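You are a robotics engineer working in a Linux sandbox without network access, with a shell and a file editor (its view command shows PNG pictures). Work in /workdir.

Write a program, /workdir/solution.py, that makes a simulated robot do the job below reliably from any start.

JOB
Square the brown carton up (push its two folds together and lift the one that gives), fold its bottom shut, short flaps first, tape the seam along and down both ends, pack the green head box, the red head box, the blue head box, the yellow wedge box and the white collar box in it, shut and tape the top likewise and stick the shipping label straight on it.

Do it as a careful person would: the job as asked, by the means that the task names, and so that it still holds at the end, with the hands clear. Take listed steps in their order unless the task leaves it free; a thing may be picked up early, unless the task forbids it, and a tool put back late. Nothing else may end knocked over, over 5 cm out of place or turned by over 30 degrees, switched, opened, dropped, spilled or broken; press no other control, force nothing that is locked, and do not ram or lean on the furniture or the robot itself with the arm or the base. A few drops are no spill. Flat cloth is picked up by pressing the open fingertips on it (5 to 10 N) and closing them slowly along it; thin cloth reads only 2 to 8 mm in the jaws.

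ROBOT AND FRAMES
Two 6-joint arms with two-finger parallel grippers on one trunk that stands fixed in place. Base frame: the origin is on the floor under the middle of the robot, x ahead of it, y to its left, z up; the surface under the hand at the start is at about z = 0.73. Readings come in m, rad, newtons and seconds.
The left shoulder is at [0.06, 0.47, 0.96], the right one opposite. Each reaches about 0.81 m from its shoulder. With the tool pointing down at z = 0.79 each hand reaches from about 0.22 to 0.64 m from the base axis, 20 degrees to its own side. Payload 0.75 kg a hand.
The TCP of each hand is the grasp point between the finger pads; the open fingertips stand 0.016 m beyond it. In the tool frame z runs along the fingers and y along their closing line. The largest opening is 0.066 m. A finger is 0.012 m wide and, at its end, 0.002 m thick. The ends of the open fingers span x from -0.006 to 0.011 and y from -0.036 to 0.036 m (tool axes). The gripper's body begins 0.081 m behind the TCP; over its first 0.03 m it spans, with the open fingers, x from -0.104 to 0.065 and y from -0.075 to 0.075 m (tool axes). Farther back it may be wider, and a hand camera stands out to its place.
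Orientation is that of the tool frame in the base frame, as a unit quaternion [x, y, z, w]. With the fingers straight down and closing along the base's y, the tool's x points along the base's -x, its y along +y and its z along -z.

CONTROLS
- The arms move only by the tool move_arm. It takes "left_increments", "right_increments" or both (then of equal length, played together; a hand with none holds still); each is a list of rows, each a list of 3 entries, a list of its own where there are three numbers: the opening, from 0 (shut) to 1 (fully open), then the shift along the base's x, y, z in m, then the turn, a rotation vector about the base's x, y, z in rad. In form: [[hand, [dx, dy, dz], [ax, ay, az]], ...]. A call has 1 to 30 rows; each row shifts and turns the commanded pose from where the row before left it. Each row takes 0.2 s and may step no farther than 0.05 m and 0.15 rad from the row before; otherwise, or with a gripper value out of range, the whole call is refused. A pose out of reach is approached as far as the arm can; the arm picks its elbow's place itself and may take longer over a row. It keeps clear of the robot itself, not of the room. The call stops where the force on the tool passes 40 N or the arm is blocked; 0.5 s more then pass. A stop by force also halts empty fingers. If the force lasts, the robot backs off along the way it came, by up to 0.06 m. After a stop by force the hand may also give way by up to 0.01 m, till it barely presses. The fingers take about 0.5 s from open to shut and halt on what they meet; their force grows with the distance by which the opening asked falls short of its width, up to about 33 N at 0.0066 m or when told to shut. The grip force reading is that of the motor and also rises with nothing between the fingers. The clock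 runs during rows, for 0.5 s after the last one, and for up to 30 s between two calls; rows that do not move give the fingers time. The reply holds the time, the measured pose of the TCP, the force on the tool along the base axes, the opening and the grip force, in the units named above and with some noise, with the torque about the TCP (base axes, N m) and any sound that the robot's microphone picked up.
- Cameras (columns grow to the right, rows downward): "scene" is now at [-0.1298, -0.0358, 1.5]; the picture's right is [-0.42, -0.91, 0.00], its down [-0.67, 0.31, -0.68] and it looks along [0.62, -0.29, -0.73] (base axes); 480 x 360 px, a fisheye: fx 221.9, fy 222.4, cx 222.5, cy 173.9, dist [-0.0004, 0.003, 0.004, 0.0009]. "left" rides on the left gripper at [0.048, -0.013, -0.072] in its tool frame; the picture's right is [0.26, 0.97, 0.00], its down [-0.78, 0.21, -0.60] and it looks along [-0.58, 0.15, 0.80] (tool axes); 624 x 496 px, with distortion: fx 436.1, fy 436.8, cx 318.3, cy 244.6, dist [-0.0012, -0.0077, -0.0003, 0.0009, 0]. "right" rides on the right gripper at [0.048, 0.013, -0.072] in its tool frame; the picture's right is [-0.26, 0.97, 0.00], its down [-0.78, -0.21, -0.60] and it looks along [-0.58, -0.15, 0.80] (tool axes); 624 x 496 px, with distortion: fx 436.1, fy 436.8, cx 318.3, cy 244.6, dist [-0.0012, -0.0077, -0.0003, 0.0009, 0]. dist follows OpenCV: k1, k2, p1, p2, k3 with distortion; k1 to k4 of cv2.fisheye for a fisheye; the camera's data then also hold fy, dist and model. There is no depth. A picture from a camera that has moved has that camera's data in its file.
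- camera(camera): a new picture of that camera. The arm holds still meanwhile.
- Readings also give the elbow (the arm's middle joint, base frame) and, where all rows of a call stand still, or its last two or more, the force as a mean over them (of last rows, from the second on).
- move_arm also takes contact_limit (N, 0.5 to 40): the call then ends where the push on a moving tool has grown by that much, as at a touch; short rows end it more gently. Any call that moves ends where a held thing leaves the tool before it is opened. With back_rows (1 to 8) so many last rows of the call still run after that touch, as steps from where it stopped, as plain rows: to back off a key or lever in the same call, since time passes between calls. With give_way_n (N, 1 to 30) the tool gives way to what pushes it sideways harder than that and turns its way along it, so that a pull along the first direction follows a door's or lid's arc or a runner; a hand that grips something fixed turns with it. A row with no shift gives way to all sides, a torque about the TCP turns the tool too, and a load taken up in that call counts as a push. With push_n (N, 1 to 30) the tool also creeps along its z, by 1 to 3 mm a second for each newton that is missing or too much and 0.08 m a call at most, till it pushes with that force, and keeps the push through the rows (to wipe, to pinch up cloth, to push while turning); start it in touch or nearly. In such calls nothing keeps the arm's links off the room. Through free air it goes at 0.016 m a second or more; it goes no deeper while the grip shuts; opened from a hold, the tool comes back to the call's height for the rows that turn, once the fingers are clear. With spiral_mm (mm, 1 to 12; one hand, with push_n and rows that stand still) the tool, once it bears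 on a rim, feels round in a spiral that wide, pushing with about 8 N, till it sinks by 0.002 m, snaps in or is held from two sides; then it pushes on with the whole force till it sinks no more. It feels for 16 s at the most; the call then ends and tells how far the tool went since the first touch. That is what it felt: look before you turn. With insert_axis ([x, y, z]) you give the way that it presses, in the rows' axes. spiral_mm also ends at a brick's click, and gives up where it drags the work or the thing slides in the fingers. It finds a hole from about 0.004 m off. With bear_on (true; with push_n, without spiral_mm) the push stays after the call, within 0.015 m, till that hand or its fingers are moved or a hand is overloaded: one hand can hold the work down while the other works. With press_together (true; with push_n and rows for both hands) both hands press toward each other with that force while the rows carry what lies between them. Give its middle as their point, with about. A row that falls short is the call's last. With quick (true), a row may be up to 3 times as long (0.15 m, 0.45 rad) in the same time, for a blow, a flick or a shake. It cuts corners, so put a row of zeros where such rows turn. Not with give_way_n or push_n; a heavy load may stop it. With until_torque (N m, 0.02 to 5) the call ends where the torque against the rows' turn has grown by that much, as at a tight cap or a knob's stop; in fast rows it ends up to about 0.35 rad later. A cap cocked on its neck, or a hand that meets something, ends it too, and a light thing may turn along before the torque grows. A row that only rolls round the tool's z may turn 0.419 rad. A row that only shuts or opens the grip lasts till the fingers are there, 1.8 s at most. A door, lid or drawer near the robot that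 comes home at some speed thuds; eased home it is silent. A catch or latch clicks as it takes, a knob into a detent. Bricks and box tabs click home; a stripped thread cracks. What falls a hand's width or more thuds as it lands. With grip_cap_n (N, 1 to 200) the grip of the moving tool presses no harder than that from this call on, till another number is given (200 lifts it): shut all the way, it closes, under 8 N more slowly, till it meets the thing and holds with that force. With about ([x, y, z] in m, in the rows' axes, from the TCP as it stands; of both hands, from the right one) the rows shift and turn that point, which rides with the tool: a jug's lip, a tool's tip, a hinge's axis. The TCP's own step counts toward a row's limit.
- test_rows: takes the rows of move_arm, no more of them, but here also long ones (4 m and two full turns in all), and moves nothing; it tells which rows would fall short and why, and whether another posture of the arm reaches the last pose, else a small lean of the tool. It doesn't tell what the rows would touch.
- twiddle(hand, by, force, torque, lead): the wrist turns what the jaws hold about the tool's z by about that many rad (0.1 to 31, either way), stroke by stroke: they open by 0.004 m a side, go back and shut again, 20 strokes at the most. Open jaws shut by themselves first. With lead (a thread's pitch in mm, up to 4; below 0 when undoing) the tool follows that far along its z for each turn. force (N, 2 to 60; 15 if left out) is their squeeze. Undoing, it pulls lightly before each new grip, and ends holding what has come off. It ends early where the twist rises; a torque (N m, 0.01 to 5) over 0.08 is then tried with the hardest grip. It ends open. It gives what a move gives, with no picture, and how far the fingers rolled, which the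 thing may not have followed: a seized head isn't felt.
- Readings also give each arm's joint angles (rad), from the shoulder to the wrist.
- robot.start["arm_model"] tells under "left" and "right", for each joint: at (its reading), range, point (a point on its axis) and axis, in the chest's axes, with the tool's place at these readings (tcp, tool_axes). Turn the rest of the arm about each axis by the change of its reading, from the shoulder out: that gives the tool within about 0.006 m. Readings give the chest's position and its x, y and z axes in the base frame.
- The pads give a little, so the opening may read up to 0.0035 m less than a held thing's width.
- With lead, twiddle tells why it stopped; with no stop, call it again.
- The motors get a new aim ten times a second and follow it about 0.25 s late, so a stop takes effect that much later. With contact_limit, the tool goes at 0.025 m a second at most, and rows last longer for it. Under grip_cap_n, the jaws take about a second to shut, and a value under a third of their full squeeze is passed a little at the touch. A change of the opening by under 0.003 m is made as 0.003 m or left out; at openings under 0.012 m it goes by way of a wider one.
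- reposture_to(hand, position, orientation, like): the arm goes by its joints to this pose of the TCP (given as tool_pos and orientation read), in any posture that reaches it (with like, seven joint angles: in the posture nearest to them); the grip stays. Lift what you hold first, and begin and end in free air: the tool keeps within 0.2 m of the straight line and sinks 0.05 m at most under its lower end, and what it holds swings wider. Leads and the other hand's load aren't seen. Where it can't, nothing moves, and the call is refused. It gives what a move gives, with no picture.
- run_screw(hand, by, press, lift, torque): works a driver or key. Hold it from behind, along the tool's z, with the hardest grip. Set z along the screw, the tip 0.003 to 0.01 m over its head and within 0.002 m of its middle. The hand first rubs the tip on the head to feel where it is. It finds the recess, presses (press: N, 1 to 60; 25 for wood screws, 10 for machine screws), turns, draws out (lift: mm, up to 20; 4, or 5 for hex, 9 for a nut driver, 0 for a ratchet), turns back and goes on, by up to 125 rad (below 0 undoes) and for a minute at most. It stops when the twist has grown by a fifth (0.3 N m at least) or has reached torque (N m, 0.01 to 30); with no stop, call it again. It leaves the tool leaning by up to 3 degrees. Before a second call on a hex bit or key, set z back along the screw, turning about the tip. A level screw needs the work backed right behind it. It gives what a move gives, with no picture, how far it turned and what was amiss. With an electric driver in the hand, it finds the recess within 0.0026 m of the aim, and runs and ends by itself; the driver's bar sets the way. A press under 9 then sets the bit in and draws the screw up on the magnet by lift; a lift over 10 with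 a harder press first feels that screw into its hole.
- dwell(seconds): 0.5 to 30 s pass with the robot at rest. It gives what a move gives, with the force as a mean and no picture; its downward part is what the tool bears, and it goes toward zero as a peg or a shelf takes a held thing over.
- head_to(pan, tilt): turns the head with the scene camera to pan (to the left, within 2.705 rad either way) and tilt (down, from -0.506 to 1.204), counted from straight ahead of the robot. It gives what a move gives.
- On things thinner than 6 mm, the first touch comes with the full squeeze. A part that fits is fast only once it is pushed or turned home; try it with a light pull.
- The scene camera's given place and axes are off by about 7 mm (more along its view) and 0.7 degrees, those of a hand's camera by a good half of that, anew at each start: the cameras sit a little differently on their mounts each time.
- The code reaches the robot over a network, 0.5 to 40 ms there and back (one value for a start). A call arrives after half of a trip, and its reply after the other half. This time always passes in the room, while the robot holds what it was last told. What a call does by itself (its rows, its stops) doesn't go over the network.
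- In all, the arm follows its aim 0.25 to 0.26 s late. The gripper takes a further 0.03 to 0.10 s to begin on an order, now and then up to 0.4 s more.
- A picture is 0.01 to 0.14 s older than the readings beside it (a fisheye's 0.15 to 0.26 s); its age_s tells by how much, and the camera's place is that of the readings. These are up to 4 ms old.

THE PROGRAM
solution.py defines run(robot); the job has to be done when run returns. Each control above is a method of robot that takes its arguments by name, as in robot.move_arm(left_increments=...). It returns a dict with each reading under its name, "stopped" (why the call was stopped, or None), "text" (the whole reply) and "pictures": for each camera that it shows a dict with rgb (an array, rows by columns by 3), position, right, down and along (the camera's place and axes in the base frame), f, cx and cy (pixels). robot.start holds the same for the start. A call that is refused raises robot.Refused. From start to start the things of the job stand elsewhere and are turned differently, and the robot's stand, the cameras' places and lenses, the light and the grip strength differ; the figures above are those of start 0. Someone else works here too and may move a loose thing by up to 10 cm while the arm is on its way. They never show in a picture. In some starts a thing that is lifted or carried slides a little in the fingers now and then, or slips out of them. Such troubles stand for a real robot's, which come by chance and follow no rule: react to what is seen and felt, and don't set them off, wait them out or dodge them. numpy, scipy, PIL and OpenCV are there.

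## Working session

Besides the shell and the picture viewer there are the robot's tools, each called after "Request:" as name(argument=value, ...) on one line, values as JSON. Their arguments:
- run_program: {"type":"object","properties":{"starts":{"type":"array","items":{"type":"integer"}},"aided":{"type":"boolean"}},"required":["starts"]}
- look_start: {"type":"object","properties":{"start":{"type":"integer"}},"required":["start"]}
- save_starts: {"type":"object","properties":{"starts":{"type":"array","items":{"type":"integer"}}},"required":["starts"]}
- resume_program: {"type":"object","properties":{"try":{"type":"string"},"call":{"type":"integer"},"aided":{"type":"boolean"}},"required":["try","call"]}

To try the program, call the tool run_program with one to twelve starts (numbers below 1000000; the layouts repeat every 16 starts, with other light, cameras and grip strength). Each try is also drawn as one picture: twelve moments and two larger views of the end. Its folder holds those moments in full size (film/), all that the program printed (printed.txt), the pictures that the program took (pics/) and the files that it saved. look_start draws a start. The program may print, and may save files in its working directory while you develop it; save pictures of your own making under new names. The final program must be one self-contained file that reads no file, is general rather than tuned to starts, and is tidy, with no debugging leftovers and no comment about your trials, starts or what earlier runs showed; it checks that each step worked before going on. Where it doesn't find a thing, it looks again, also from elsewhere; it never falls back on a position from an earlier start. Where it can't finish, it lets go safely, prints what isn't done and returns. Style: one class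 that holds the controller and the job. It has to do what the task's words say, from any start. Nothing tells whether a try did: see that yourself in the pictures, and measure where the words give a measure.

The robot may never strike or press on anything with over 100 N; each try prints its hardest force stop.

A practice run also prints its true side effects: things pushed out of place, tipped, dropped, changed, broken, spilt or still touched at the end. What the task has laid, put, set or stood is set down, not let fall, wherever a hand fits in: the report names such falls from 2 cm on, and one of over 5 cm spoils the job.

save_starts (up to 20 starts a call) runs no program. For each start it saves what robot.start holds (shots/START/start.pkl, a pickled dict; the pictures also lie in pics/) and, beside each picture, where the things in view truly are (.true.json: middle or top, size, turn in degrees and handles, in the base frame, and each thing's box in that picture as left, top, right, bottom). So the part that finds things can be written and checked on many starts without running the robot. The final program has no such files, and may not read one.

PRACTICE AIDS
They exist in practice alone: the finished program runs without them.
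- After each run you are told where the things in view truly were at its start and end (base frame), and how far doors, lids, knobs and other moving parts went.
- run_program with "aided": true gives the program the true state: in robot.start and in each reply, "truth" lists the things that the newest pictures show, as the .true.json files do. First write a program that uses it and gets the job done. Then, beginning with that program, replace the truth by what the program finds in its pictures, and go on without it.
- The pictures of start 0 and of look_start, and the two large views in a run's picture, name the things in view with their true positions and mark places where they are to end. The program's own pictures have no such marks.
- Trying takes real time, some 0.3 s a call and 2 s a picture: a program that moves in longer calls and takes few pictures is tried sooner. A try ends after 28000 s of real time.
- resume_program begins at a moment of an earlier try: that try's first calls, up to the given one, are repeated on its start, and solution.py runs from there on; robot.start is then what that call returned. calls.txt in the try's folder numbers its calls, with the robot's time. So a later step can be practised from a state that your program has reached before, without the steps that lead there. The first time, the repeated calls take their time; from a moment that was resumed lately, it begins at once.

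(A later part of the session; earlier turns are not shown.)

Request:
run_program(starts=[0,1,2,3], aided=true)

```text
start 0: the program ran to its end; ended at 72 s after 33 calls; force stops 0; side effects: none; picture: runs/053_start0/film.png
truly, at the start (base frame, m): brown carton middle [0.355, -0.14, 0.732], turned -90.0 degrees; green head box middle [0.464, 0.138, 0.745], turned -101.0 degrees; brown carton inside top [0.313, -0.14, 0.808], turned -90.0 degrees; red head box middle [0.269, 0.167, 0.746], turned -108.0 degrees; blue head box middle [0.437, 0.229, 0.747], turned -171.0 degrees; yellow wedge box middle [0.625, 0.069, 0.745], turned 177.0 degrees; white collar box middle [0.55, 0.196, 0.744], turned 10.0 degrees; shipping label middle [0.585, -0.045, 0.805], turned -90.0 degrees; brown carton left wall middle [0.355, -0.105, 0.738], turned to 2.0 degrees (shut 90.0, open 0.0); brown carton left bottom flap middle [0.273, -0.105, 0.738], turned to 0.0 degrees (shut 90.0, open 0.0); brown carton front bottom flap middle [0.269, -0.14, 0.732], turned to 0.0 degrees (shut 90.0, open 0.0); brown carton left top flap middle [0.437, -0.105, 0.738], turned to 0.0 degrees (shut 90.0, open 0.0); brown carton back bottom flap middle [0.269, -0.29, 0.741], turned to 0.0 degrees (shut 90.0, open 0.0); brown carton back wall middle [0.355, -0.29, 0.741], turned to 178.0 degrees (shut 90.0, open 0.0); brown carton front top flap middle [0.441, -0.14, 0.732], turned to 0.0 degrees (shut 90.0, open 0.0); brown carton back top flap middle [0.441, -0.29, 0.741], turned to 0.0 degrees (shut 90.0, open 0.0)
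truly, at the end (base frame, m): brown carton middle [0.355, -0.14, 0.732], turned -90.0 degrees; green head box middle [0.464, 0.138, 0.745], turned -101.0 degrees; brown carton inside top [0.313, -0.14, 0.808], turned -90.0 degrees; red head box middle [0.269, 0.167, 0.746], turned -108.0 degrees; blue head box middle [0.437, 0.229, 0.747], turned -171.0 degrees; yellow wedge box middle [0.625, 0.069, 0.745], turned 177.0 degrees; white collar box middle [0.55, 0.196, 0.744], turned 10.0 degrees; shipping label middle [0.585, -0.045, 0.805], turned -90.0 degrees; red tape gun middle [0.409, -0.551, 0.759], turned 10.0 degrees
truly, parts that move: brown carton left wall turns from 90 (shut) to 0 (open) degrees: 2 at the start, 2 to 2 on the way, 2 at the end; brown carton left bottom flap turns from 90 (shut) to 0 (open) degrees: 0 at the start, 0 to 0 on the way, 0 at the end; brown carton front bottom flap turns from 90 (shut) to 0 (open) degrees: 0 at the start, 0 to 0 on the way, 0 at the end; brown carton left top flap turns from 90 (shut) to 0 (open) degrees: 0 at the start, 0 to 0 on the way, 0 at the end; brown carton back bottom flap turns from 90 (shut) to 0 (open) degrees: 0 at the start, 0 to 0 on the way, 0 at the end; brown carton back wall turns from 90 (shut) to 0 (open) degrees: 178 at the start, 178 to 178 on the way, 178 at the end; brown carton front top flap turns from 90 (shut) to 0 (open) degrees: 0 at the start, 0 to 0 on the way, 0 at the end; brown carton back top flap turns from 90 (shut) to 0 (open) degrees: 0 at the start, 0 to 0 on the way, 0 at the end
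71.6 119.10067439079285 12:59:16
                                                                                                                                                                                                                                                                                                                                                                                                                                                                                                                                                                                                                                                                                                                                                                                                                                                                                                                                                                                                                                                                                                                                                                                                                                                                                                                                                                                                                                                                                                                                                            .

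start 1: the program ran to its end; ended at 72 s after 33 calls; force stops 0; side effects: none; picture: runs/053_start1/film.png
truly, at the start (base frame, m): brown carton middle [0.399, -0.112, 0.732], turned -81.0 degrees; green head box middle [0.565, 0.11, 0.745], turned -137.0 degrees; brown carton inside top [0.357, -0.118, 0.808], turned -81.0 degrees; red head box middle [0.257, 0.096, 0.746], turned 177.0 degrees; blue head box middle [0.283, 0.256, 0.747], turned -116.0 degrees; yellow wedge box middle [0.432, 0.091, 0.745], turned -81.0 degrees; white collar box middle [0.49, 0.265, 0.744], turned -105.0 degrees; shipping label middle [0.575, -0.041, 0.805], turned -110.0 degrees; brown carton back wall middle [0.423, -0.26, 0.741], turned to 178.0 degrees (shut 90.0, open 0.0); brown carton back bottom flap middle [0.338, -0.273, 0.741], turned to 0.0 degrees (shut 90.0, open 0.0); brown carton front bottom flap middle [0.314, -0.125, 0.732], turned to 0.0 degrees (shut 90.0, open 0.0); brown carton left wall middle [0.393, -0.077, 0.738], turned to 2.0 degrees (shut 90.0, open 0.0); brown carton left bottom flap middle [0.312, -0.09, 0.738], turned to 0.0 degrees (shut 90.0, open 0.0); brown carton back top flap middle [0.508, -0.246, 0.741], turned to 0.0 degrees (shut 90.0, open 0.0); brown carton front top flap middle [0.484, -0.098, 0.732], turned to 0.0 degrees (shut 90.0, open 0.0); brown carton left top flap middle [0.475, -0.064, 0.738], turned to 0.0 degrees (shut 90.0, open 0.0)
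truly, at the end (base frame, m): brown carton middle [0.399, -0.112, 0.732], turned -81.0 degrees; green head box middle [0.565, 0.11, 0.745], turned -137.0 degrees; brown carton inside top [0.357, -0.118, 0.808], turned -81.0 degrees; red head box middle [0.257, 0.096, 0.746], turned 177.0 degrees; blue head box middle [0.283, 0.256, 0.747], turned -116.0 degrees; yellow wedge box middle [0.432, 0.091, 0.745], turned -81.0 degrees; white collar box middle [0.49, 0.265, 0.744], turned -105.0 degrees; shipping label middle [0.575, -0.041, 0.805], turned -110.0 degrees; red tape gun middle [0.395, -0.509, 0.759], turned 2.0 degrees
truly, parts that move: brown carton back wall turns from 90 (shut) to 0 (open) degrees: 178 at the start, 178 to 178 on the way, 178 at the end; brown carton back bottom flap turns from 90 (shut) to 0 (open) degrees: 0 at the start, 0 to 0 on the way, 0 at the end; brown carton front bottom flap turns from 90 (shut) to 0 (open) degrees: 0 at the start, 0 to 0 on the way, 0 at the end; brown carton left wall turns from 90 (shut) to 0 (open) degrees: 2 at the start, 2 to 2 on the way, 2 at the end; brown carton left bottom flap turns from 90 (shut) to 0 (open) degrees: 0 at the start, 0 to 0 on the way, 0 at the end; brown carton back top flap turns from 90 (shut) to 0 (open) degrees: 0 at the start, 0 to 0 on the way, 0 at the end; brown carton front top flap turns from 90 (shut) to 0 (open) degrees: 0 at the start, 0 to 0 on the way, 0 at the end; brown carton left top flap turns from 90 (shut) to 0 (open) degrees: 0 at the start, 0 to 0 on the way, 0 at the end
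71.9 119.75714302062988 12:59:17
                                                                                                                                                                                                                                                                                                                                                                                                                                                                                                                                                                                                                                                                                                                                                                                                                                                                                                                                                                                                                                                                                                                                                                                                                                                                                                                                                                                                                                                                                                                                                            .

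start 2: the program ran to its end; ended at 71 s after 33 calls; force stops 0; side effects: none; picture: runs/053_start2/film.png
truly, at the start (base frame, m): green head box middle [0.277, -0.02, 0.745], turned -10.0 degrees; brown carton inside top [0.318, -0.19, 0.808], turned -106.0 degrees; red head box middle [0.249, 0.096, 0.746], turned 74.0 degrees; blue head box middle [0.425, 0.232, 0.747], turned 42.0 degrees; yellow wedge box middle [0.349, 0.128, 0.745], turned 24.0 degrees; white collar box middle [0.393, 0.036, 0.744], turned -47.0 degrees; shipping label middle [0.579, -0.057, 0.805], turned -120.0 degrees; brown carton left wall middle [0.368, -0.167, 0.738], turned to 2.0 degrees (shut 90.0, open 0.0); brown carton left top flap middle [0.448, -0.19, 0.738], turned to 0.0 degrees (shut 90.0, open 0.0); brown carton left bottom flap middle [0.289, -0.145, 0.738], turned to 0.0 degrees (shut 90.0, open 0.0); brown carton front top flap middle [0.442, -0.224, 0.732], turned to 0.0 degrees (shut 90.0, open 0.0); brown carton front bottom flap middle [0.276, -0.178, 0.732], turned to 0.0 degrees (shut 90.0, open 0.0); brown carton back wall middle [0.318, -0.345, 0.741], turned to 178.0 degrees (shut 90.0, open 0.0); brown carton back top flap middle [0.401, -0.369, 0.741], turned to 0.0 degrees (shut 90.0, open 0.0); brown carton back bottom flap middle [0.235, -0.322, 0.741], turned to 0.0 degrees (shut 90.0, open 0.0); label feeder middle [0.601, -0.071, 0.767], turned -120.0 degrees
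truly, at the end (base frame, m): brown carton middle [0.359, -0.201, 0.732], turned -106.0 degrees; green head box middle [0.277, -0.02, 0.745], turned -10.0 degrees; brown carton inside top [0.318, -0.19, 0.808], turned -106.0 degrees; red head box middle [0.249, 0.096, 0.746], turned 74.0 degrees; blue head box middle [0.425, 0.232, 0.747], turned 42.0 degrees; yellow wedge box middle [0.349, 0.128, 0.745], turned 24.0 degrees; white collar box middle [0.393, 0.036, 0.744], turned -47.0 degrees; shipping label middle [0.579, -0.057, 0.805], turned -120.0 degrees; red tape gun middle [0.42, -0.61, 0.759], turned 22.0 degrees
truly, parts that move: brown carton left wall turns from 90 (shut) to 0 (open) degrees: 2 at the start, 2 to 2 on the way, 2 at the end; brown carton left top flap turns from 90 (shut) to 0 (open) degrees: 0 at the start, 0 to 0 on the way, 0 at the end; brown carton left bottom flap turns from 90 (shut) to 0 (open) degrees: 0 at the start, 0 to 0 on the way, 0 at the end; brown carton front top flap turns from 90 (shut) to 0 (open) degrees: 0 at the start, 0 to 0 on the way, 0 at the end; brown carton front bottom flap turns from 90 (shut) to 0 (open) degrees: 0 at the start, 0 to 0 on the way, 0 at the end; brown carton back wall turns from 90 (shut) to 0 (open) degrees: 178 at the start, 178 to 178 on the way, 178 at the end; brown carton back top flap turns from 90 (shut) to 0 (open) degrees: 0 at the start, 0 to 0 on the way, 0 at the end; brown carton back bottom flap turns from 90 (shut) to 0 (open) degrees: 0 at the start, 0 to 0 on the way, 0 at the end
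71.4 125.71518039703369 12:59:23
                                                                                                                                                                                                                                                                                                                                                                                                                                                                                                                                                                                                                                                                                                                                                                                                                                                                                                                                                                                                                                                                                                                                                                                                                                                                                                                                                                                                                                                                                                                                                            .

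start 3: the program ran to its end; ended at 74 s after 33 calls; force stops 0; side effects: none; picture: runs/053_start3/film.png
truly, at the start (base frame, m): brown carton middle [0.301, -0.178, 0.732], turned -97.0 degrees; green head box middle [0.254, 0.004, 0.745], turned 74.0 degrees; brown carton inside top [0.259, -0.173, 0.808], turned -97.0 degrees; red head box middle [0.273, 0.137, 0.746], turned 47.0 degrees; blue head box middle [0.414, 0.128, 0.747], turned 111.0 degrees; yellow wedge box middle [0.505, 0.055, 0.745], turned 75.0 degrees; white collar box middle [0.543, 0.177, 0.744], turned -119.0 degrees; shipping label middle [0.575, -0.07, 0.805], turned -121.0 degrees; brown carton back top flap middle [0.369, -0.337, 0.741], turned to 0.0 degrees (shut 90.0, open 0.0); brown carton front top flap middle [0.387, -0.188, 0.732], turned to 0.0 degrees (shut 90.0, open 0.0); brown carton back wall middle [0.283, -0.327, 0.741], turned to 178.0 degrees (shut 90.0, open 0.0); brown carton left top flap middle [0.387, -0.153, 0.738], turned to 0.0 degrees (shut 90.0, open 0.0); carton leaflet middle [0.734, -0.436, 0.863], turned -92.0 degrees; brown carton left wall middle [0.305, -0.143, 0.738], turned to 2.0 degrees (shut 90.0, open 0.0); label feeder middle [0.597, -0.084, 0.767], turned -121.0 degrees; brown carton back bottom flap middle [0.197, -0.317, 0.741], turned to 0.0 degrees (shut 90.0, open 0.0)
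truly, at the end (base frame, m): brown carton middle [0.301, -0.178, 0.732], turned -97.0 degrees; green head box middle [0.254, 0.004, 0.745], turned 74.0 degrees; brown carton inside top [0.259, -0.173, 0.808], turned -97.0 degrees; red head box middle [0.273, 0.137, 0.746], turned 47.0 degrees; blue head box middle [0.414, 0.128, 0.747], turned 111.0 degrees; yellow wedge box middle [0.505, 0.055, 0.745], turned 75.0 degrees; white collar box middle [0.543, 0.177, 0.744], turned -119.0 degrees; shipping label middle [0.575, -0.07, 0.805], turned -121.0 degrees; red tape gun middle [0.442, -0.624, 0.759], turned -8.0 degrees
truly, parts that move: brown carton back top flap turns from 90 (shut) to 0 (open) degrees: 0 at the start, 0 to 0 on the way, 0 at the end; brown carton front top flap turns from 90 (shut) to 0 (open) degrees: 0 at the start, 0 to 0 on the way, 0 at the end; brown carton back wall turns from 90 (shut) to 0 (open) degrees: 178 at the start, 178 to 178 on the way, 178 at the end; brown carton left top flap turns from 90 (shut) to 0 (open) degrees: 0 at the start, 0 to 0 on the way, 0 at the end; brown carton left wall turns from 90 (shut) to 0 (open) degrees: 2 at the start, 2 to 2 on the way, 2 at the end; brown carton back bottom flap turns from 90 (shut) to 0 (open) degrees: 0 at the start, 0 to 0 on the way, 0 at the end; brown carton right top flap turns from 90 (shut) to 0 (open) degrees: -0 at the start, -0 to -0 on the way, -0 at the end; brown carton left bottom flap turns from 90 (shut) to 0 (open) degrees: 0 at the start, 0 to 0 on the way, 0 at the end
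73.6 123.91326999664307 12:59:21
                                                                                                                                                                                                                                                                                                                                                                                                                                                                                                                                                                                                                                                                                                                                                                                                                                                                                                                                                                                                                                                                                                                                                                                                                                                                                                                                                                                                                                                                                                                                                            .
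```

```bash
cd /workdir; for r in $(ls -d runs/* | tail -4); do echo $r; head -c 400 $r/printed.txt | grep -v '^     '; done
```

```text
runs/053_start0
71.6 119.10067439079285 12:59:16
runs/053_start1
71.9 119.75714302062988 12:59:17
runs/053_start2
71.4 125.71518039703369 12:59:23
runs/053_start3
73.6 123.91326999664307 12:59:21
```

Request:
run_program(starts=[4,5,6,7,8,9,10,11,12,13,14,15], aided=true)

```text
start 4: the program ran to its end; ended at 72 s after 33 calls; force stops 0; side effects: none; picture: runs/054_start4/film.png
truly, at the start (base frame, m): brown carton middle [0.398, -0.289, 0.732], turned -117.0 degrees; green head box middle [0.53, 0.081, 0.745], turned -59.0 degrees; brown carton inside top [0.361, -0.27, 0.808], turned -117.0 degrees; red head box middle [0.414, 0.121, 0.746], turned -84.0 degrees; blue head box middle [0.274, -0.026, 0.747], turned 46.0 degrees; yellow wedge box middle [0.453, -0.068, 0.745], turned 75.0 degrees; white collar box middle [0.43, 0.236, 0.744], turned 114.0 degrees; shipping label middle [0.58, -0.177, 0.805], turned -99.0 degrees; brown carton left wall middle [0.414, -0.258, 0.738], turned to 2.0 degrees (shut 90.0, open 0.0); brown carton left bottom flap middle [0.341, -0.22, 0.738], turned to 0.0 degrees (shut 90.0, open 0.0); brown carton front bottom flap middle [0.321, -0.25, 0.732], turned to 0.0 degrees (shut 90.0, open 0.0); brown carton left top flap middle [0.487, -0.295, 0.738], turned to 0.0 degrees (shut 90.0, open 0.0); brown carton front top flap middle [0.475, -0.328, 0.732], turned to 0.0 degrees (shut 90.0, open 0.0); brown carton back wall middle [0.33, -0.422, 0.741], turned to 178.0 degrees (shut 90.0, open 0.0); brown carton back bottom flap middle [0.253, -0.383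, 0.741], turned to 0.0 degrees (shut 90.0, open 0.0); brown carton back top flap middle [0.407, -0.462, 0.741], turned to 0.0 degrees (shut 90.0, open 0.0)
truly, at the end (base frame, m): brown carton middle [0.398, -0.289, 0.732], turned -117.0 degrees; green head box middle [0.53, 0.081, 0.745], turned -59.0 degrees; brown carton inside top [0.361, -0.27, 0.808], turned -117.0 degrees; red head box middle [0.414, 0.121, 0.746], turned -84.0 degrees; blue head box middle [0.274, -0.026, 0.747], turned 46.0 degrees; yellow wedge box middle [0.453, -0.068, 0.745], turned 75.0 degrees; white collar box middle [0.43, 0.236, 0.744], turned 114.0 degrees; shipping label middle [0.58, -0.177, 0.805], turned -99.0 degrees; red tape gun middle [0.441, -0.658, 0.759], turned 22.0 degrees; brown carton back wall middle [0.33, -0.422, 0.741], turned to 178.0 degrees (shut 90.0, open 0.0); brown carton back top flap middle [0.407, -0.462, 0.741], turned to 0.0 degrees (shut 90.0, open 0.0); brown carton back bottom flap middle [0.253, -0.383, 0.741], turned to 0.0 degrees (shut 90.0, open 0.0)
truly, parts that move: brown carton left wall turns from 90 (shut) to 0 (open) degrees: 2 at the start, 2 to 2 on the way, 2 at the end; brown carton left bottom flap turns from 90 (shut) to 0 (open) degrees: 0 at the start, 0 to 0 on the way, 0 at the end; brown carton front bottom flap turns from 90 (shut) to 0 (open) degrees: 0 at the start, 0 to 0 on the way, 0 at the end; brown carton left top flap turns from 90 (shut) to 0 (open) degrees: 0 at the start, 0 to 0 on the way, 0 at the end; brown carton front top flap turns from 90 (shut) to 0 (open) degrees: 0 at the start, 0 to 0 on the way, 0 at the end; brown carton back wall turns from 90 (shut) to 0 (open) degrees: 178 at the start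, 178 to 178 on the way, 178 at the end; brown carton back bottom flap turns from 90 (shut) to 0 (open) degrees: 0 at the start, 0 to 0 on the way, 0 at the end; brown carton back top flap turns from 90 (shut) to 0 (open) degrees: 0 at the start, 0 to 0 on the way, 0 at the end
72.3 142.44511795043945 13:04:15
                                                                                                                                                                                                                                                                                                                                                                                                                                                                                                                                                                                                                                                                                                                                                                                                                                                                                                                                                                                                                                                                                                                                                                                                                                                                                                                                                                                                                                                                                                                                                            .

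start 5: the program ran to its end; ended at 72 s after 33 calls; force stops 0; side effects: none; picture: runs/054_start5/film.png
truly, at the start (base frame, m): brown carton middle [0.325, -0.204, 0.732], turned -66.0 degrees; green head box middle [0.533, 0.154, 0.745], turned -99.0 degrees; brown carton inside top [0.286, -0.221, 0.808], turned -66.0 degrees; red head box middle [0.471, 0.058, 0.746], turned -2.0 degrees; blue head box middle [0.446, 0.26, 0.747], turned -57.0 degrees; yellow wedge box middle [0.343, 0.164, 0.745], turned 123.0 degrees; white collar box middle [0.334, 0.063, 0.744], turned 112.0 degrees; shipping label middle [0.587, -0.112, 0.805], turned -70.0 degrees; brown carton left wall middle [0.31, -0.172, 0.738], turned to 2.0 degrees (shut 90.0, open 0.0); brown carton left top flap middle [0.386, -0.138, 0.738], turned to 0.0 degrees (shut 90.0, open 0.0); brown carton front top flap middle [0.404, -0.168, 0.732], turned to 0.0 degrees (shut 90.0, open 0.0); brown carton left bottom flap middle [0.235, -0.205, 0.738], turned to 0.0 degrees (shut 90.0, open 0.0); brown carton back wall middle [0.386, -0.341, 0.741], turned to 178.0 degrees (shut 90.0, open 0.0); brown carton back top flap middle [0.465, -0.305, 0.741], turned to 0.0 degrees (shut 90.0, open 0.0); brown carton back bottom flap middle [0.307, -0.376, 0.741], turned to 0.0 degrees (shut 90.0, open 0.0); label feeder middle [0.611, -0.103, 0.767], turned -70.0 degrees
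truly, at the end (base frame, m): brown carton middle [0.325, -0.204, 0.732], turned -66.0 degrees; green head box middle [0.533, 0.154, 0.745], turned -99.0 degrees; brown carton inside top [0.286, -0.221, 0.808], turned -66.0 degrees; red head box middle [0.471, 0.058, 0.746], turned -2.0 degrees; blue head box middle [0.446, 0.26, 0.747], turned -57.0 degrees; yellow wedge box middle [0.343, 0.164, 0.745], turned 123.0 degrees; white collar box middle [0.334, 0.063, 0.744], turned 112.0 degrees; shipping label middle [0.587, -0.112, 0.805], turned -70.0 degrees; red tape gun middle [0.485, -0.607, 0.759], turned 17.0 degrees
truly, parts that move: brown carton left wall turns from 90 (shut) to 0 (open) degrees: 2 at the start, 2 to 2 on the way, 2 at the end; brown carton left top flap turns from 90 (shut) to 0 (open) degrees: 0 at the start, 0 to 0 on the way, 0 at the end; brown carton front top flap turns from 90 (shut) to 0 (open) degrees: 0 at the start, 0 to 0 on the way, 0 at the end; brown carton left bottom flap turns from 90 (shut) to 0 (open) degrees: 0 at the start, 0 to 0 on the way, 0 at the end; brown carton back wall turns from 90 (shut) to 0 (open) degrees: 178 at the start, 178 to 178 on the way, 178 at the end; brown carton back top flap turns from 90 (shut) to 0 (open) degrees: 0 at the start, 0 to 0 on the way, 0 at the end; brown carton back bottom flap turns from 90 (shut) to 0 (open) degrees: 0 at the start, 0 to 0 on the way, 0 at the end; brown carton right bottom flap turns from 90 (shut) to 0 (open) degrees: -0 at the start, -0 to -0 on the way, -0 at the end
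72.0 123.3756411075592 13:04:46
                                                                                                                                                                                                                                                                                                                                                                                                                                                                                                                                                                                                                                                                                                                                                                                                                                                                                                                                                                                                                                                                                                                                                                                                                                                                                                                                                                                                                                                                                                                                                            .

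start 6: the program ran to its end; ended at 71 s after 33 calls; force stops 0; side effects: none; picture: runs/054_start6/film.png
truly, at the start (base frame, m): brown carton middle [0.41, -0.281, 0.732], turned -117.0 degrees; green head box middle [0.397, -0.031, 0.745], turned 93.0 degrees; brown carton inside top [0.373, -0.262, 0.808], turned -117.0 degrees; red head box middle [0.267, -0.078, 0.746], turned 22.0 degrees; blue head box middle [0.327, 0.14, 0.747], turned -103.0 degrees; yellow wedge box middle [0.44, 0.062, 0.745], turned 8.0 degrees; white collar box middle [0.475, 0.172, 0.744], turned -130.0 degrees; shipping label middle [0.619, -0.128, 0.805], turned -129.0 degrees; brown carton back top flap middle [0.42, -0.454, 0.741], turned to 0.0 degrees (shut 90.0, open 0.0); brown carton back wall middle [0.343, -0.415, 0.741], turned to 178.0 degrees (shut 90.0, open 0.0); brown carton front top flap middle [0.487, -0.32, 0.732], turned to 0.0 degrees (shut 90.0, open 0.0); brown carton left top flap middle [0.5, -0.286, 0.738], turned to 0.0 degrees (shut 90.0, open 0.0); brown carton left wall middle [0.426, -0.25, 0.738], turned to 2.0 degrees (shut 90.0, open 0.0); brown carton back bottom flap middle [0.266, -0.376, 0.741], turned to 0.0 degrees (shut 90.0, open 0.0); brown carton front bottom flap middle [0.333, -0.242, 0.732], turned to 0.0 degrees (shut 90.0, open 0.0); brown carton left bottom flap middle [0.352, -0.213, 0.738], turned to 0.0 degrees (shut 90.0, open 0.0)
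truly, at the end (base frame, m): brown carton middle [0.41, -0.281, 0.732], turned -117.0 degrees; green head box middle [0.397, -0.031, 0.745], turned 93.0 degrees; brown carton inside top [0.373, -0.262, 0.808], turned -117.0 degrees; red head box middle [0.267, -0.078, 0.746], turned 22.0 degrees; blue head box middle [0.327, 0.14, 0.747], turned -103.0 degrees; yellow wedge box middle [0.44, 0.062, 0.745], turned 8.0 degrees; white collar box middle [0.475, 0.172, 0.744], turned -130.0 degrees; shipping label middle [0.619, -0.128, 0.805], turned -129.0 degrees; red tape gun middle [0.432, -0.661, 0.759], turned 5.0 degrees; brown carton back wall middle [0.343, -0.415, 0.741], turned to 178.0 degrees (shut 90.0, open 0.0); brown carton back top flap middle [0.42, -0.454, 0.741], turned to 0.0 degrees (shut 90.0, open 0.0); brown carton back bottom flap middle [0.266, -0.376, 0.741], turned to 0.0 degrees (shut 90.0, open 0.0)
truly, parts that move: brown carton back top flap turns from 90 (shut) to 0 (open) degrees: 0 at the start, 0 to 0 on the way, 0 at the end; brown carton back wall turns from 90 (shut) to 0 (open) degrees: 178 at the start, 178 to 178 on the way, 178 at the end; brown carton front top flap turns from 90 (shut) to 0 (open) degrees: 0 at the start, 0 to 0 on the way, 0 at the end; brown carton left top flap turns from 90 (shut) to 0 (open) degrees: 0 at the start, 0 to 0 on the way, 0 at the end; brown carton left wall turns from 90 (shut) to 0 (open) degrees: 2 at the start, 2 to 2 on the way, 2 at the end; brown carton back bottom flap turns from 90 (shut) to 0 (open) degrees: 0 at the start, 0 to 0 on the way, 0 at the end; brown carton front bottom flap turns from 90 (shut) to 0 (open) degrees: 0 at the start, 0 to 0 on the way, 0 at the end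; brown carton left bottom flap turns from 90 (shut) to 0 (open) degrees: 0 at the start, 0 to 0 on the way, 0 at the end
70.9 143.1951310634613 13:03:57
                                                                                                                                                                                                                                                                                                                                                                                                                                                                                                                                                                                                                                                                                                                                                                                                                                                                                                                                                                                                                                                                                                                                                                                                                                                                                                                                                                                                                                                                                                                                                            .

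start 7: the program ran to its end; ended at 73 s after 33 calls; force stops 0; side effects: none; picture: runs/054_start7/film.png
truly, at the start (base frame, m): brown carton middle [0.413, -0.155, 0.732], turned -78.0 degrees; green head box middle [0.484, 0.267, 0.745], turned 22.0 degrees; brown carton inside top [0.372, -0.164, 0.808], turned -78.0 degrees; red head box middle [0.619, 0.153, 0.746], turned -35.0 degrees; blue head box middle [0.327, 0.327, 0.747], turned 151.0 degrees; yellow wedge box middle [0.335, 0.096, 0.745], turned 102.0 degrees; white collar box middle [0.471, 0.087, 0.744], turned 46.0 degrees; shipping label middle [0.59, -0.064, 0.805], turned -79.0 degrees; brown carton left wall middle [0.405, -0.121, 0.738], turned to 2.0 degrees (shut 90.0, open 0.0); brown carton left bottom flap middle [0.325, -0.138, 0.738], turned to 0.0 degrees (shut 90.0, open 0.0); brown carton front bottom flap middle [0.328, -0.173, 0.732], turned to 0.0 degrees (shut 90.0, open 0.0); brown carton left top flap middle [0.486, -0.104, 0.738], turned to 0.0 degrees (shut 90.0, open 0.0); brown carton front top flap middle [0.497, -0.137, 0.732], turned to 0.0 degrees (shut 90.0, open 0.0); brown carton back wall middle [0.444, -0.302, 0.741], turned to 178.0 degrees (shut 90.0, open 0.0); brown carton back bottom flap middle [0.359, -0.319, 0.741], turned to 0.0 degrees (shut 90.0, open 0.0); brown carton back top flap middle [0.528, -0.284, 0.741], turned to 0.0 degrees (shut 90.0, open 0.0)
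truly, at the end (base frame, m): brown carton middle [0.413, -0.155, 0.732], turned -78.0 degrees; green head box middle [0.484, 0.267, 0.745], turned 22.0 degrees; brown carton inside top [0.372, -0.164, 0.808], turned -78.0 degrees; red head box middle [0.619, 0.153, 0.746], turned -35.0 degrees; blue head box middle [0.327, 0.327, 0.747], turned 151.0 degrees; yellow wedge box middle [0.335, 0.096, 0.745], turned 102.0 degrees; white collar box middle [0.471, 0.087, 0.744], turned 46.0 degrees; shipping label middle [0.59, -0.064, 0.805], turned -79.0 degrees; red tape gun middle [0.407, -0.577, 0.759], turned -4.0 degrees
truly, parts that move: brown carton left wall turns from 90 (shut) to 0 (open) degrees: 2 at the start, 2 to 2 on the way, 2 at the end; brown carton left bottom flap turns from 90 (shut) to 0 (open) degrees: 0 at the start, 0 to 0 on the way, 0 at the end; brown carton front bottom flap turns from 90 (shut) to 0 (open) degrees: 0 at the start, 0 to 0 on the way, 0 at the end; brown carton left top flap turns from 90 (shut) to 0 (open) degrees: 0 at the start, 0 to 0 on the way, 0 at the end; brown carton front top flap turns from 90 (shut) to 0 (open) degrees: 0 at the start, 0 to 0 on the way, 0 at the end; brown carton back wall turns from 90 (shut) to 0 (open) degrees: 178 at the start, 178 to 178 on the way, 178 at the end; brown carton back bottom flap turns from 90 (shut) to 0 (open) degrees: 0 at the start, 0 to 0 on the way, 0 at the end; brown carton back top flap turns from 90 (shut) to 0 (open) degrees: 0 at the start, 0 to 0 on the way, 0 at the end
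73.0 149.86764287948608 13:03:15
                                                                                                                                                                                                                                                                                                                                                                                                                                                                                                                                                                                                                                                                                                                                                                                                                                                                                                                                                                                                                                                                                                                                                                                                                                                                                                                                                                                                                                                                                                                                                            .

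start 8: the program ran to its end; ended at 74 s after 33 calls; force stops 0; side effects: none; picture: runs/054_start8/film.png
truly, at the start (base frame, m): brown carton middle [0.402, -0.188, 0.732], turned -89.0 degrees; green head box middle [0.259, -0.036, 0.745], turned -161.0 degrees; brown carton inside top [0.36, -0.188, 0.808], turned -89.0 degrees; red head box middle [0.386, 0.082, 0.746], turned 122.0 degrees; blue head box middle [0.439, -0.013, 0.747], turned -169.0 degrees; yellow wedge box middle [0.369, 0.233, 0.745], turned 162.0 degrees; white collar box middle [0.525, 0.169, 0.744], turned -179.0 degrees; shipping label middle [0.553, -0.187, 0.805], turned -88.0 degrees; brown carton left bottom flap middle [0.319, -0.153, 0.738], turned to 0.0 degrees (shut 90.0, open 0.0); brown carton left wall middle [0.402, -0.152, 0.738], turned to 2.0 degrees (shut 90.0, open 0.0); brown carton front bottom flap middle [0.316, -0.189, 0.732], turned to 0.0 degrees (shut 90.0, open 0.0); brown carton left top flap middle [0.484, -0.151, 0.738], turned to 0.0 degrees (shut 90.0, open 0.0); brown carton back bottom flap middle [0.318, -0.339, 0.741], turned to 0.0 degrees (shut 90.0, open 0.0); brown carton back wall middle [0.404, -0.337, 0.741], turned to 178.0 degrees (shut 90.0, open 0.0); brown carton front top flap middle [0.489, -0.187, 0.732], turned to 0.0 degrees (shut 90.0, open 0.0); brown carton back top flap middle [0.49, -0.336, 0.741], turned to 0.0 degrees (shut 90.0, open 0.0)
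truly, at the end (base frame, m): brown carton middle [0.402, -0.188, 0.732], turned -89.0 degrees; green head box middle [0.259, -0.036, 0.745], turned -161.0 degrees; brown carton inside top [0.36, -0.188, 0.808], turned -89.0 degrees; red head box middle [0.386, 0.082, 0.746], turned 122.0 degrees; blue head box middle [0.439, -0.013, 0.747], turned -169.0 degrees; yellow wedge box middle [0.369, 0.233, 0.745], turned 162.0 degrees; white collar box middle [0.525, 0.169, 0.744], turned -179.0 degrees; shipping label middle [0.553, -0.187, 0.805], turned -88.0 degrees; red tape gun middle [0.418, -0.609, 0.759], turned 20.0 degrees
truly, parts that move: brown carton left bottom flap turns from 90 (shut) to 0 (open) degrees: 0 at the start, 0 to 0 on the way, 0 at the end; brown carton left wall turns from 90 (shut) to 0 (open) degrees: 2 at the start, 2 to 2 on the way, 2 at the end; brown carton front bottom flap turns from 90 (shut) to 0 (open) degrees: 0 at the start, 0 to 0 on the way, 0 at the end; brown carton left top flap turns from 90 (shut) to 0 (open) degrees: 0 at the start, 0 to 0 on the way, 0 at the end; brown carton back bottom flap turns from 90 (shut) to 0 (open) degrees: 0 at the start, 0 to 0 on the way, 0 at the end; brown carton back wall turns from 90 (shut) to 0 (open) degrees: 178 at the start, 178 to 178 on the way, 178 at the end; brown carton front top flap turns from 90 (shut) to 0 (open) degrees: 0 at the start, 0 to 0 on the way, 0 at the end; brown carton back top flap turns from 90 (shut) to 0 (open) degrees: 0 at the start, 0 to 0 on the way, 0 at the end
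73.6 117.59375882148743 13:05:01
                                                                                                                                                                                                                                                                                                                                                                                                                                                                                                                                                                                                                                                                                                                                                                                                                                                                                                                                                                                                                                                                                                                                                                                                                                                                                                                                                                                                                                                                                                                                                            .

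start 9: the program ran to its end; ended at 73 s after 33 calls; force stops 0; side effects: none; picture: runs/054_start9/film.png
truly, at the start (base frame, m): green head box middle [0.407, 0.183, 0.745], turned -96.0 degrees; brown carton inside top [0.263, -0.14, 0.808], turned -90.0 degrees; red head box middle [0.252, 0.174, 0.746], turned -108.0 degrees; blue head box middle [0.4, 0.28, 0.747], turned 20.0 degrees; yellow wedge box middle [0.289, 0.032, 0.745], turned -157.0 degrees; white collar box middle [0.554, 0.098, 0.744], turned -82.0 degrees; shipping label middle [0.535, -0.045, 0.805], turned -90.0 degrees; brown carton left wall middle [0.305, -0.105, 0.738], turned to 2.0 degrees (shut 90.0, open 0.0); brown carton left top flap middle [0.387, -0.105, 0.738], turned to 0.0 degrees (shut 90.0, open 0.0); brown carton front top flap middle [0.391, -0.14, 0.732], turned to 0.0 degrees (shut 90.0, open 0.0); brown carton left bottom flap middle [0.223, -0.105, 0.738], turned to 0.0 degrees (shut 90.0, open 0.0); brown carton back wall middle [0.305, -0.29, 0.741], turned to 178.0 degrees (shut 90.0, open 0.0); brown carton back top flap middle [0.391, -0.29, 0.741], turned to 0.0 degrees (shut 90.0, open 0.0); brown carton back bottom flap middle [0.219, -0.29, 0.741], turned to 0.0 degrees (shut 90.0, open 0.0); label feeder middle [0.561, -0.045, 0.767], turned -90.0 degrees
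truly, at the end (base frame, m): brown carton middle [0.305, -0.14, 0.732], turned -90.0 degrees; green head box middle [0.407, 0.183, 0.745], turned -96.0 degrees; brown carton inside top [0.263, -0.14, 0.808], turned -90.0 degrees; red head box middle [0.252, 0.174, 0.746], turned -108.0 degrees; blue head box middle [0.4, 0.28, 0.747], turned 20.0 degrees; yellow wedge box middle [0.289, 0.032, 0.745], turned -157.0 degrees; white collar box middle [0.554, 0.098, 0.744], turned -82.0 degrees; shipping label middle [0.535, -0.045, 0.805], turned -90.0 degrees; red tape gun middle [0.359, -0.551, 0.759], turned 10.0 degrees
truly, parts that move: brown carton left wall turns from 90 (shut) to 0 (open) degrees: 2 at the start, 2 to 2 on the way, 2 at the end; brown carton left top flap turns from 90 (shut) to 0 (open) degrees: 0 at the start, 0 to 0 on the way, 0 at the end; brown carton front top flap turns from 90 (shut) to 0 (open) degrees: 0 at the start, 0 to 0 on the way, 0 at the end; brown carton left bottom flap turns from 90 (shut) to 0 (open) degrees: 0 at the start, 0 to 0 on the way, 0 at the end; brown carton back wall turns from 90 (shut) to 0 (open) degrees: 178 at the start, 178 to 178 on the way, 178 at the end; brown carton back top flap turns from 90 (shut) to 0 (open) degrees: 0 at the start, 0 to 0 on the way, 0 at the end; brown carton back bottom flap turns from 90 (shut) to 0 (open) degrees: 0 at the start, 0 to 0 on the way, 0 at the end; brown carton right wall turns from 90 (shut) to 0 (open) degrees: 2 at the start, 2 to 2 on the way, 2 at the end
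73.0 150.72448182106018 13:03:19
                                                                                                                                                                                                                                                                                                                                                                                                                                                                                                                                                                                                                                                                                                                                                                                                                                                                                                                                                                                                                                                                                                                                                                                                                                                                                                                                                                                                                                                                                                                                                            .

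start 10: the program ran to its end; ended at 72 s after 33 calls; force stops 0; side effects: none; picture: runs/054_start10/film.png
truly, at the start (base frame, m): brown carton middle [0.394, -0.142, 0.732], turned -110.0 degrees; green head box middle [0.35, 0.132, 0.745], turned 152.0 degrees; brown carton inside top [0.355, -0.127, 0.808], turned -110.0 degrees; red head box middle [0.233, 0.079, 0.746], turned 100.0 degrees; blue head box middle [0.433, 0.043, 0.747], turned -9.0 degrees; yellow wedge box middle [0.398, 0.31, 0.745], turned -114.0 degrees; white collar box middle [0.583, 0.162, 0.744], turned -91.0 degrees; shipping label middle [0.571, -0.014, 0.805], turned -126.0 degrees; brown carton left bottom flap middle [0.329, -0.081, 0.738], turned to 0.0 degrees (shut 90.0, open 0.0); brown carton front bottom flap middle [0.313, -0.113, 0.732], turned to 0.0 degrees (shut 90.0, open 0.0); brown carton left wall middle [0.406, -0.108, 0.738], turned to 2.0 degrees (shut 90.0, open 0.0); brown carton back bottom flap middle [0.263, -0.254, 0.741], turned to 0.0 degrees (shut 90.0, open 0.0); brown carton back wall middle [0.344, -0.283, 0.741], turned to 178.0 degrees (shut 90.0, open 0.0); brown carton left top flap middle [0.484, -0.136, 0.738], turned to 0.0 degrees (shut 90.0, open 0.0); brown carton front top flap middle [0.476, -0.171, 0.732], turned to 0.0 degrees (shut 90.0, open 0.0); brown carton back top flap middle [0.425, -0.312, 0.741], turned to 0.0 degrees (shut 90.0, open 0.0)
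truly, at the end (base frame, m): brown carton middle [0.394, -0.142, 0.732], turned -110.0 degrees; green head box middle [0.35, 0.132, 0.745], turned 152.0 degrees; brown carton inside top [0.355, -0.127, 0.808], turned -110.0 degrees; red head box middle [0.233, 0.079, 0.746], turned 100.0 degrees; blue head box middle [0.433, 0.043, 0.747], turned -9.0 degrees; yellow wedge box middle [0.398, 0.31, 0.745], turned -114.0 degrees; white collar box middle [0.583, 0.162, 0.744], turned -91.0 degrees; shipping label middle [0.571, -0.014, 0.805], turned -126.0 degrees; red tape gun middle [0.429, -0.564, 0.759], turned -12.0 degrees
truly, parts that move: brown carton left bottom flap turns from 90 (shut) to 0 (open) degrees: 0 at the start, 0 to 0 on the way, 0 at the end; brown carton front bottom flap turns from 90 (shut) to 0 (open) degrees: 0 at the start, 0 to 0 on the way, 0 at the end; brown carton left wall turns from 90 (shut) to 0 (open) degrees: 2 at the start, 2 to 2 on the way, 2 at the end; brown carton back bottom flap turns from 90 (shut) to 0 (open) degrees: 0 at the start, 0 to 0 on the way, 0 at the end; brown carton back wall turns from 90 (shut) to 0 (open) degrees: 178 at the start, 178 to 178 on the way, 178 at the end; brown carton left top flap turns from 90 (shut) to 0 (open) degrees: 0 at the start, 0 to 0 on the way, 0 at the end; brown carton front top flap turns from 90 (shut) to 0 (open) degrees: 0 at the start, 0 to 0 on the way, 0 at the end; brown carton back top flap turns from 90 (shut) to 0 (open) degrees: 0 at the start, 0 to 0 on the way, 0 at the end
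72.3 120.22970008850098 13:05:00
                                                                                                                                                                                                                                                                                                                                                                                                                                                                                                                                                                                                                                                                                                                                                                                                                                                                                                                                                                                                                                                                                                                                                                                                                                                                                                                                                                                                                                                                                                                                                            .

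start 11: the program ran to its end; ended at 73 s after 33 calls; force stops 0; side effects: none; picture: runs/054_start11/film.png
truly, at the start (base frame, m): brown carton middle [0.355, -0.19, 0.732], turned -90.0 degrees; green head box middle [0.271, 0.143, 0.745], turned 64.0 degrees; brown carton inside top [0.313, -0.19, 0.808], turned -90.0 degrees; red head box middle [0.396, 0.239, 0.746], turned -152.0 degrees; blue head box middle [0.495, 0.184, 0.747], turned -109.0 degrees; yellow wedge box middle [0.372, 0.081, 0.745], turned 104.0 degrees; white collar box middle [0.49, 0.09, 0.744], turned 6.0 degrees; shipping label middle [0.585, -0.095, 0.805], turned -90.0 degrees; brown carton left bottom flap middle [0.273, -0.155, 0.738], turned to 0.0 degrees (shut 90.0, open 0.0); brown carton left wall middle [0.355, -0.155, 0.738], turned to 2.0 degrees (shut 90.0, open 0.0); brown carton front bottom flap middle [0.269, -0.19, 0.732], turned to 0.0 degrees (shut 90.0, open 0.0); brown carton left top flap middle [0.437, -0.155, 0.738], turned to 0.0 degrees (shut 90.0, open 0.0); brown carton front top flap middle [0.441, -0.19, 0.732], turned to 0.0 degrees (shut 90.0, open 0.0); brown carton back bottom flap middle [0.269, -0.34, 0.741], turned to 0.0 degrees (shut 90.0, open 0.0); brown carton back wall middle [0.355, -0.34, 0.741], turned to 178.0 degrees (shut 90.0, open 0.0); brown carton back top flap middle [0.441, -0.34, 0.741], turned to 0.0 degrees (shut 90.0, open 0.0)
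truly, at the end (base frame, m): brown carton middle [0.355, -0.19, 0.732], turned -90.0 degrees; green head box middle [0.271, 0.143, 0.745], turned 64.0 degrees; brown carton inside top [0.313, -0.19, 0.808], turned -90.0 degrees; red head box middle [0.396, 0.239, 0.746], turned -152.0 degrees; blue head box middle [0.495, 0.184, 0.747], turned -109.0 degrees; yellow wedge box middle [0.372, 0.081, 0.745], turned 104.0 degrees; white collar box middle [0.49, 0.09, 0.744], turned 6.0 degrees; shipping label middle [0.585, -0.095, 0.805], turned -90.0 degrees; red tape gun middle [0.409, -0.601, 0.759], turned 10.0 degrees
truly, parts that move: brown carton left bottom flap turns from 90 (shut) to 0 (open) degrees: 0 at the start, 0 to 0 on the way, 0 at the end; brown carton left wall turns from 90 (shut) to 0 (open) degrees: 2 at the start, 2 to 2 on the way, 2 at the end; brown carton front bottom flap turns from 90 (shut) to 0 (open) degrees: 0 at the start, 0 to 0 on the way, 0 at the end; brown carton left top flap turns from 90 (shut) to 0 (open) degrees: 0 at the start, 0 to 0 on the way, 0 at the end; brown carton front top flap turns from 90 (shut) to 0 (open) degrees: 0 at the start, 0 to 0 on the way, 0 at the end; brown carton back bottom flap turns from 90 (shut) to 0 (open) degrees: 0 at the start, 0 to 0 on the way, 0 at the end; brown carton back wall turns from 90 (shut) to 0 (open) degrees: 178 at the start, 178 to 178 on the way, 178 at the end; brown carton back top flap turns from 90 (shut) to 0 (open) degrees: 0 at the start, 0 to 0 on the way, 0 at the end
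73.0 147.1765296459198 13:03:15
                                                                                                                                                                                                                                                                                                                                                                                                                                                                                                                                                                                                                                                                                                                                                                                                                                                                                                                                                                                                                                                                                                                                                                                                                                                                                                                                                                                                                                                                                                                                                            .

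start 12: the program ran to its end; ended at 72 s after 33 calls; force stops 0; side effects: none; picture: runs/054_start12/film.png
truly, at the start (base frame, m): brown carton middle [0.355, -0.14, 0.732], turned -90.0 degrees; green head box middle [0.278, 0.0, 0.745], turned -12.0 degrees; brown carton inside top [0.313, -0.14, 0.808], turned -90.0 degrees; red head box middle [0.368, 0.174, 0.746], turned 99.0 degrees; blue head box middle [0.568, 0.139, 0.747], turned 100.0 degrees; yellow wedge box middle [0.274, 0.204, 0.745], turned 20.0 degrees; white collar box middle [0.412, 0.286, 0.744], turned 45.0 degrees; shipping label middle [0.585, -0.045, 0.805], turned -90.0 degrees; brown carton left wall middle [0.355, -0.105, 0.738], turned to 2.0 degrees (shut 90.0, open 0.0); brown carton back wall middle [0.355, -0.29, 0.741], turned to 178.0 degrees (shut 90.0, open 0.0); brown carton front top flap middle [0.441, -0.14, 0.732], turned to 0.0 degrees (shut 90.0, open 0.0); brown carton left top flap middle [0.437, -0.105, 0.738], turned to 0.0 degrees (shut 90.0, open 0.0); brown carton back top flap middle [0.441, -0.29, 0.741], turned to 0.0 degrees (shut 90.0, open 0.0); brown carton front bottom flap middle [0.269, -0.14, 0.732], turned to 0.0 degrees (shut 90.0, open 0.0); brown carton left bottom flap middle [0.273, -0.105, 0.738], turned to 0.0 degrees (shut 90.0, open 0.0); brown carton back bottom flap middle [0.269, -0.29, 0.741], turned to 0.0 degrees (shut 90.0, open 0.0)
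truly, at the end (base frame, m): brown carton middle [0.355, -0.14, 0.732], turned -90.0 degrees; green head box middle [0.278, 0.0, 0.745], turned -12.0 degrees; brown carton inside top [0.313, -0.14, 0.808], turned -90.0 degrees; red head box middle [0.368, 0.174, 0.746], turned 99.0 degrees; blue head box middle [0.568, 0.139, 0.747], turned 100.0 degrees; yellow wedge box middle [0.274, 0.204, 0.745], turned 20.0 degrees; white collar box middle [0.412, 0.286, 0.744], turned 45.0 degrees; shipping label middle [0.585, -0.045, 0.805], turned -90.0 degrees; red tape gun middle [0.409, -0.551, 0.759], turned 10.0 degrees
truly, parts that move: brown carton left wall turns from 90 (shut) to 0 (open) degrees: 2 at the start, 2 to 2 on the way, 2 at the end; brown carton back wall turns from 90 (shut) to 0 (open) degrees: 178 at the start, 178 to 178 on the way, 178 at the end; brown carton front top flap turns from 90 (shut) to 0 (open) degrees: 0 at the start, 0 to 0 on the way, 0 at the end; brown carton left top flap turns from 90 (shut) to 0 (open) degrees: 0 at the start, 0 to 0 on the way, 0 at the end; brown carton back top flap turns from 90 (shut) to 0 (open) degrees: 0 at the start, 0 to 0 on the way, 0 at the end; brown carton front bottom flap turns from 90 (shut) to 0 (open) degrees: 0 at the start, 0 to 0 on the way, 0 at the end; brown carton left bottom flap turns from 90 (shut) to 0 (open) degrees: 0 at the start, 0 to 0 on the way, 0 at the end; brown carton back bottom flap turns from 90 (shut) to 0 (open) degrees: 0 at the start, 0 to 0 on the way, 0 at the end
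72.1 133.08813333511353 13:04:05
                                                                                                                                                                                                                                                                                                                                                                                                                                                                                                                                                                                                                                                                                                                                                                                                                                                                                                                                                                                                                                                                                                                                                                                                                                                                                                                                                                                                                                                                                                                                                            .

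start 13: the program ran to its end; ended at 72 s after 33 calls; force stops 0; side effects: none; picture: runs/054_start13/film.png
truly, at the start (base frame, m): brown carton middle [0.355, -0.09, 0.732], turned -90.0 degrees; green head box middle [0.298, 0.166, 0.745], turned -179.0 degrees; brown carton inside top [0.313, -0.09, 0.808], turned -90.0 degrees; red head box middle [0.464, 0.11, 0.746], turned -108.0 degrees; blue head box middle [0.433, 0.22, 0.747], turned -165.0 degrees; yellow wedge box middle [0.577, 0.127, 0.745], turned 81.0 degrees; white collar box middle [0.541, 0.269, 0.744], turned 59.0 degrees; shipping label middle [0.585, 0.005, 0.805], turned -90.0 degrees; brown carton left wall middle [0.355, -0.055, 0.738], turned to 2.0 degrees (shut 90.0, open 0.0); brown carton left bottom flap middle [0.273, -0.055, 0.738], turned to 0.0 degrees (shut 90.0, open 0.0); brown carton front bottom flap middle [0.269, -0.09, 0.732], turned to 0.0 degrees (shut 90.0, open 0.0); brown carton left top flap middle [0.437, -0.055, 0.738], turned to 0.0 degrees (shut 90.0, open 0.0); brown carton front top flap middle [0.441, -0.09, 0.732], turned to 0.0 degrees (shut 90.0, open 0.0); brown carton back wall middle [0.355, -0.24, 0.741], turned to 178.0 degrees (shut 90.0, open 0.0); brown carton back bottom flap middle [0.269, -0.24, 0.741], turned to 0.0 degrees (shut 90.0, open 0.0); brown carton back top flap middle [0.441, -0.24, 0.741], turned to 0.0 degrees (shut 90.0, open 0.0)
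truly, at the end (base frame, m): brown carton middle [0.355, -0.09, 0.732], turned -90.0 degrees; green head box middle [0.298, 0.166, 0.745], turned -179.0 degrees; brown carton inside top [0.313, -0.09, 0.808], turned -90.0 degrees; red head box middle [0.464, 0.11, 0.746], turned -108.0 degrees; blue head box middle [0.433, 0.22, 0.747], turned -165.0 degrees; yellow wedge box middle [0.577, 0.127, 0.745], turned 81.0 degrees; white collar box middle [0.541, 0.269, 0.744], turned 59.0 degrees; shipping label middle [0.585, 0.005, 0.805], turned -90.0 degrees; red tape gun middle [0.409, -0.501, 0.759], turned 10.0 degrees
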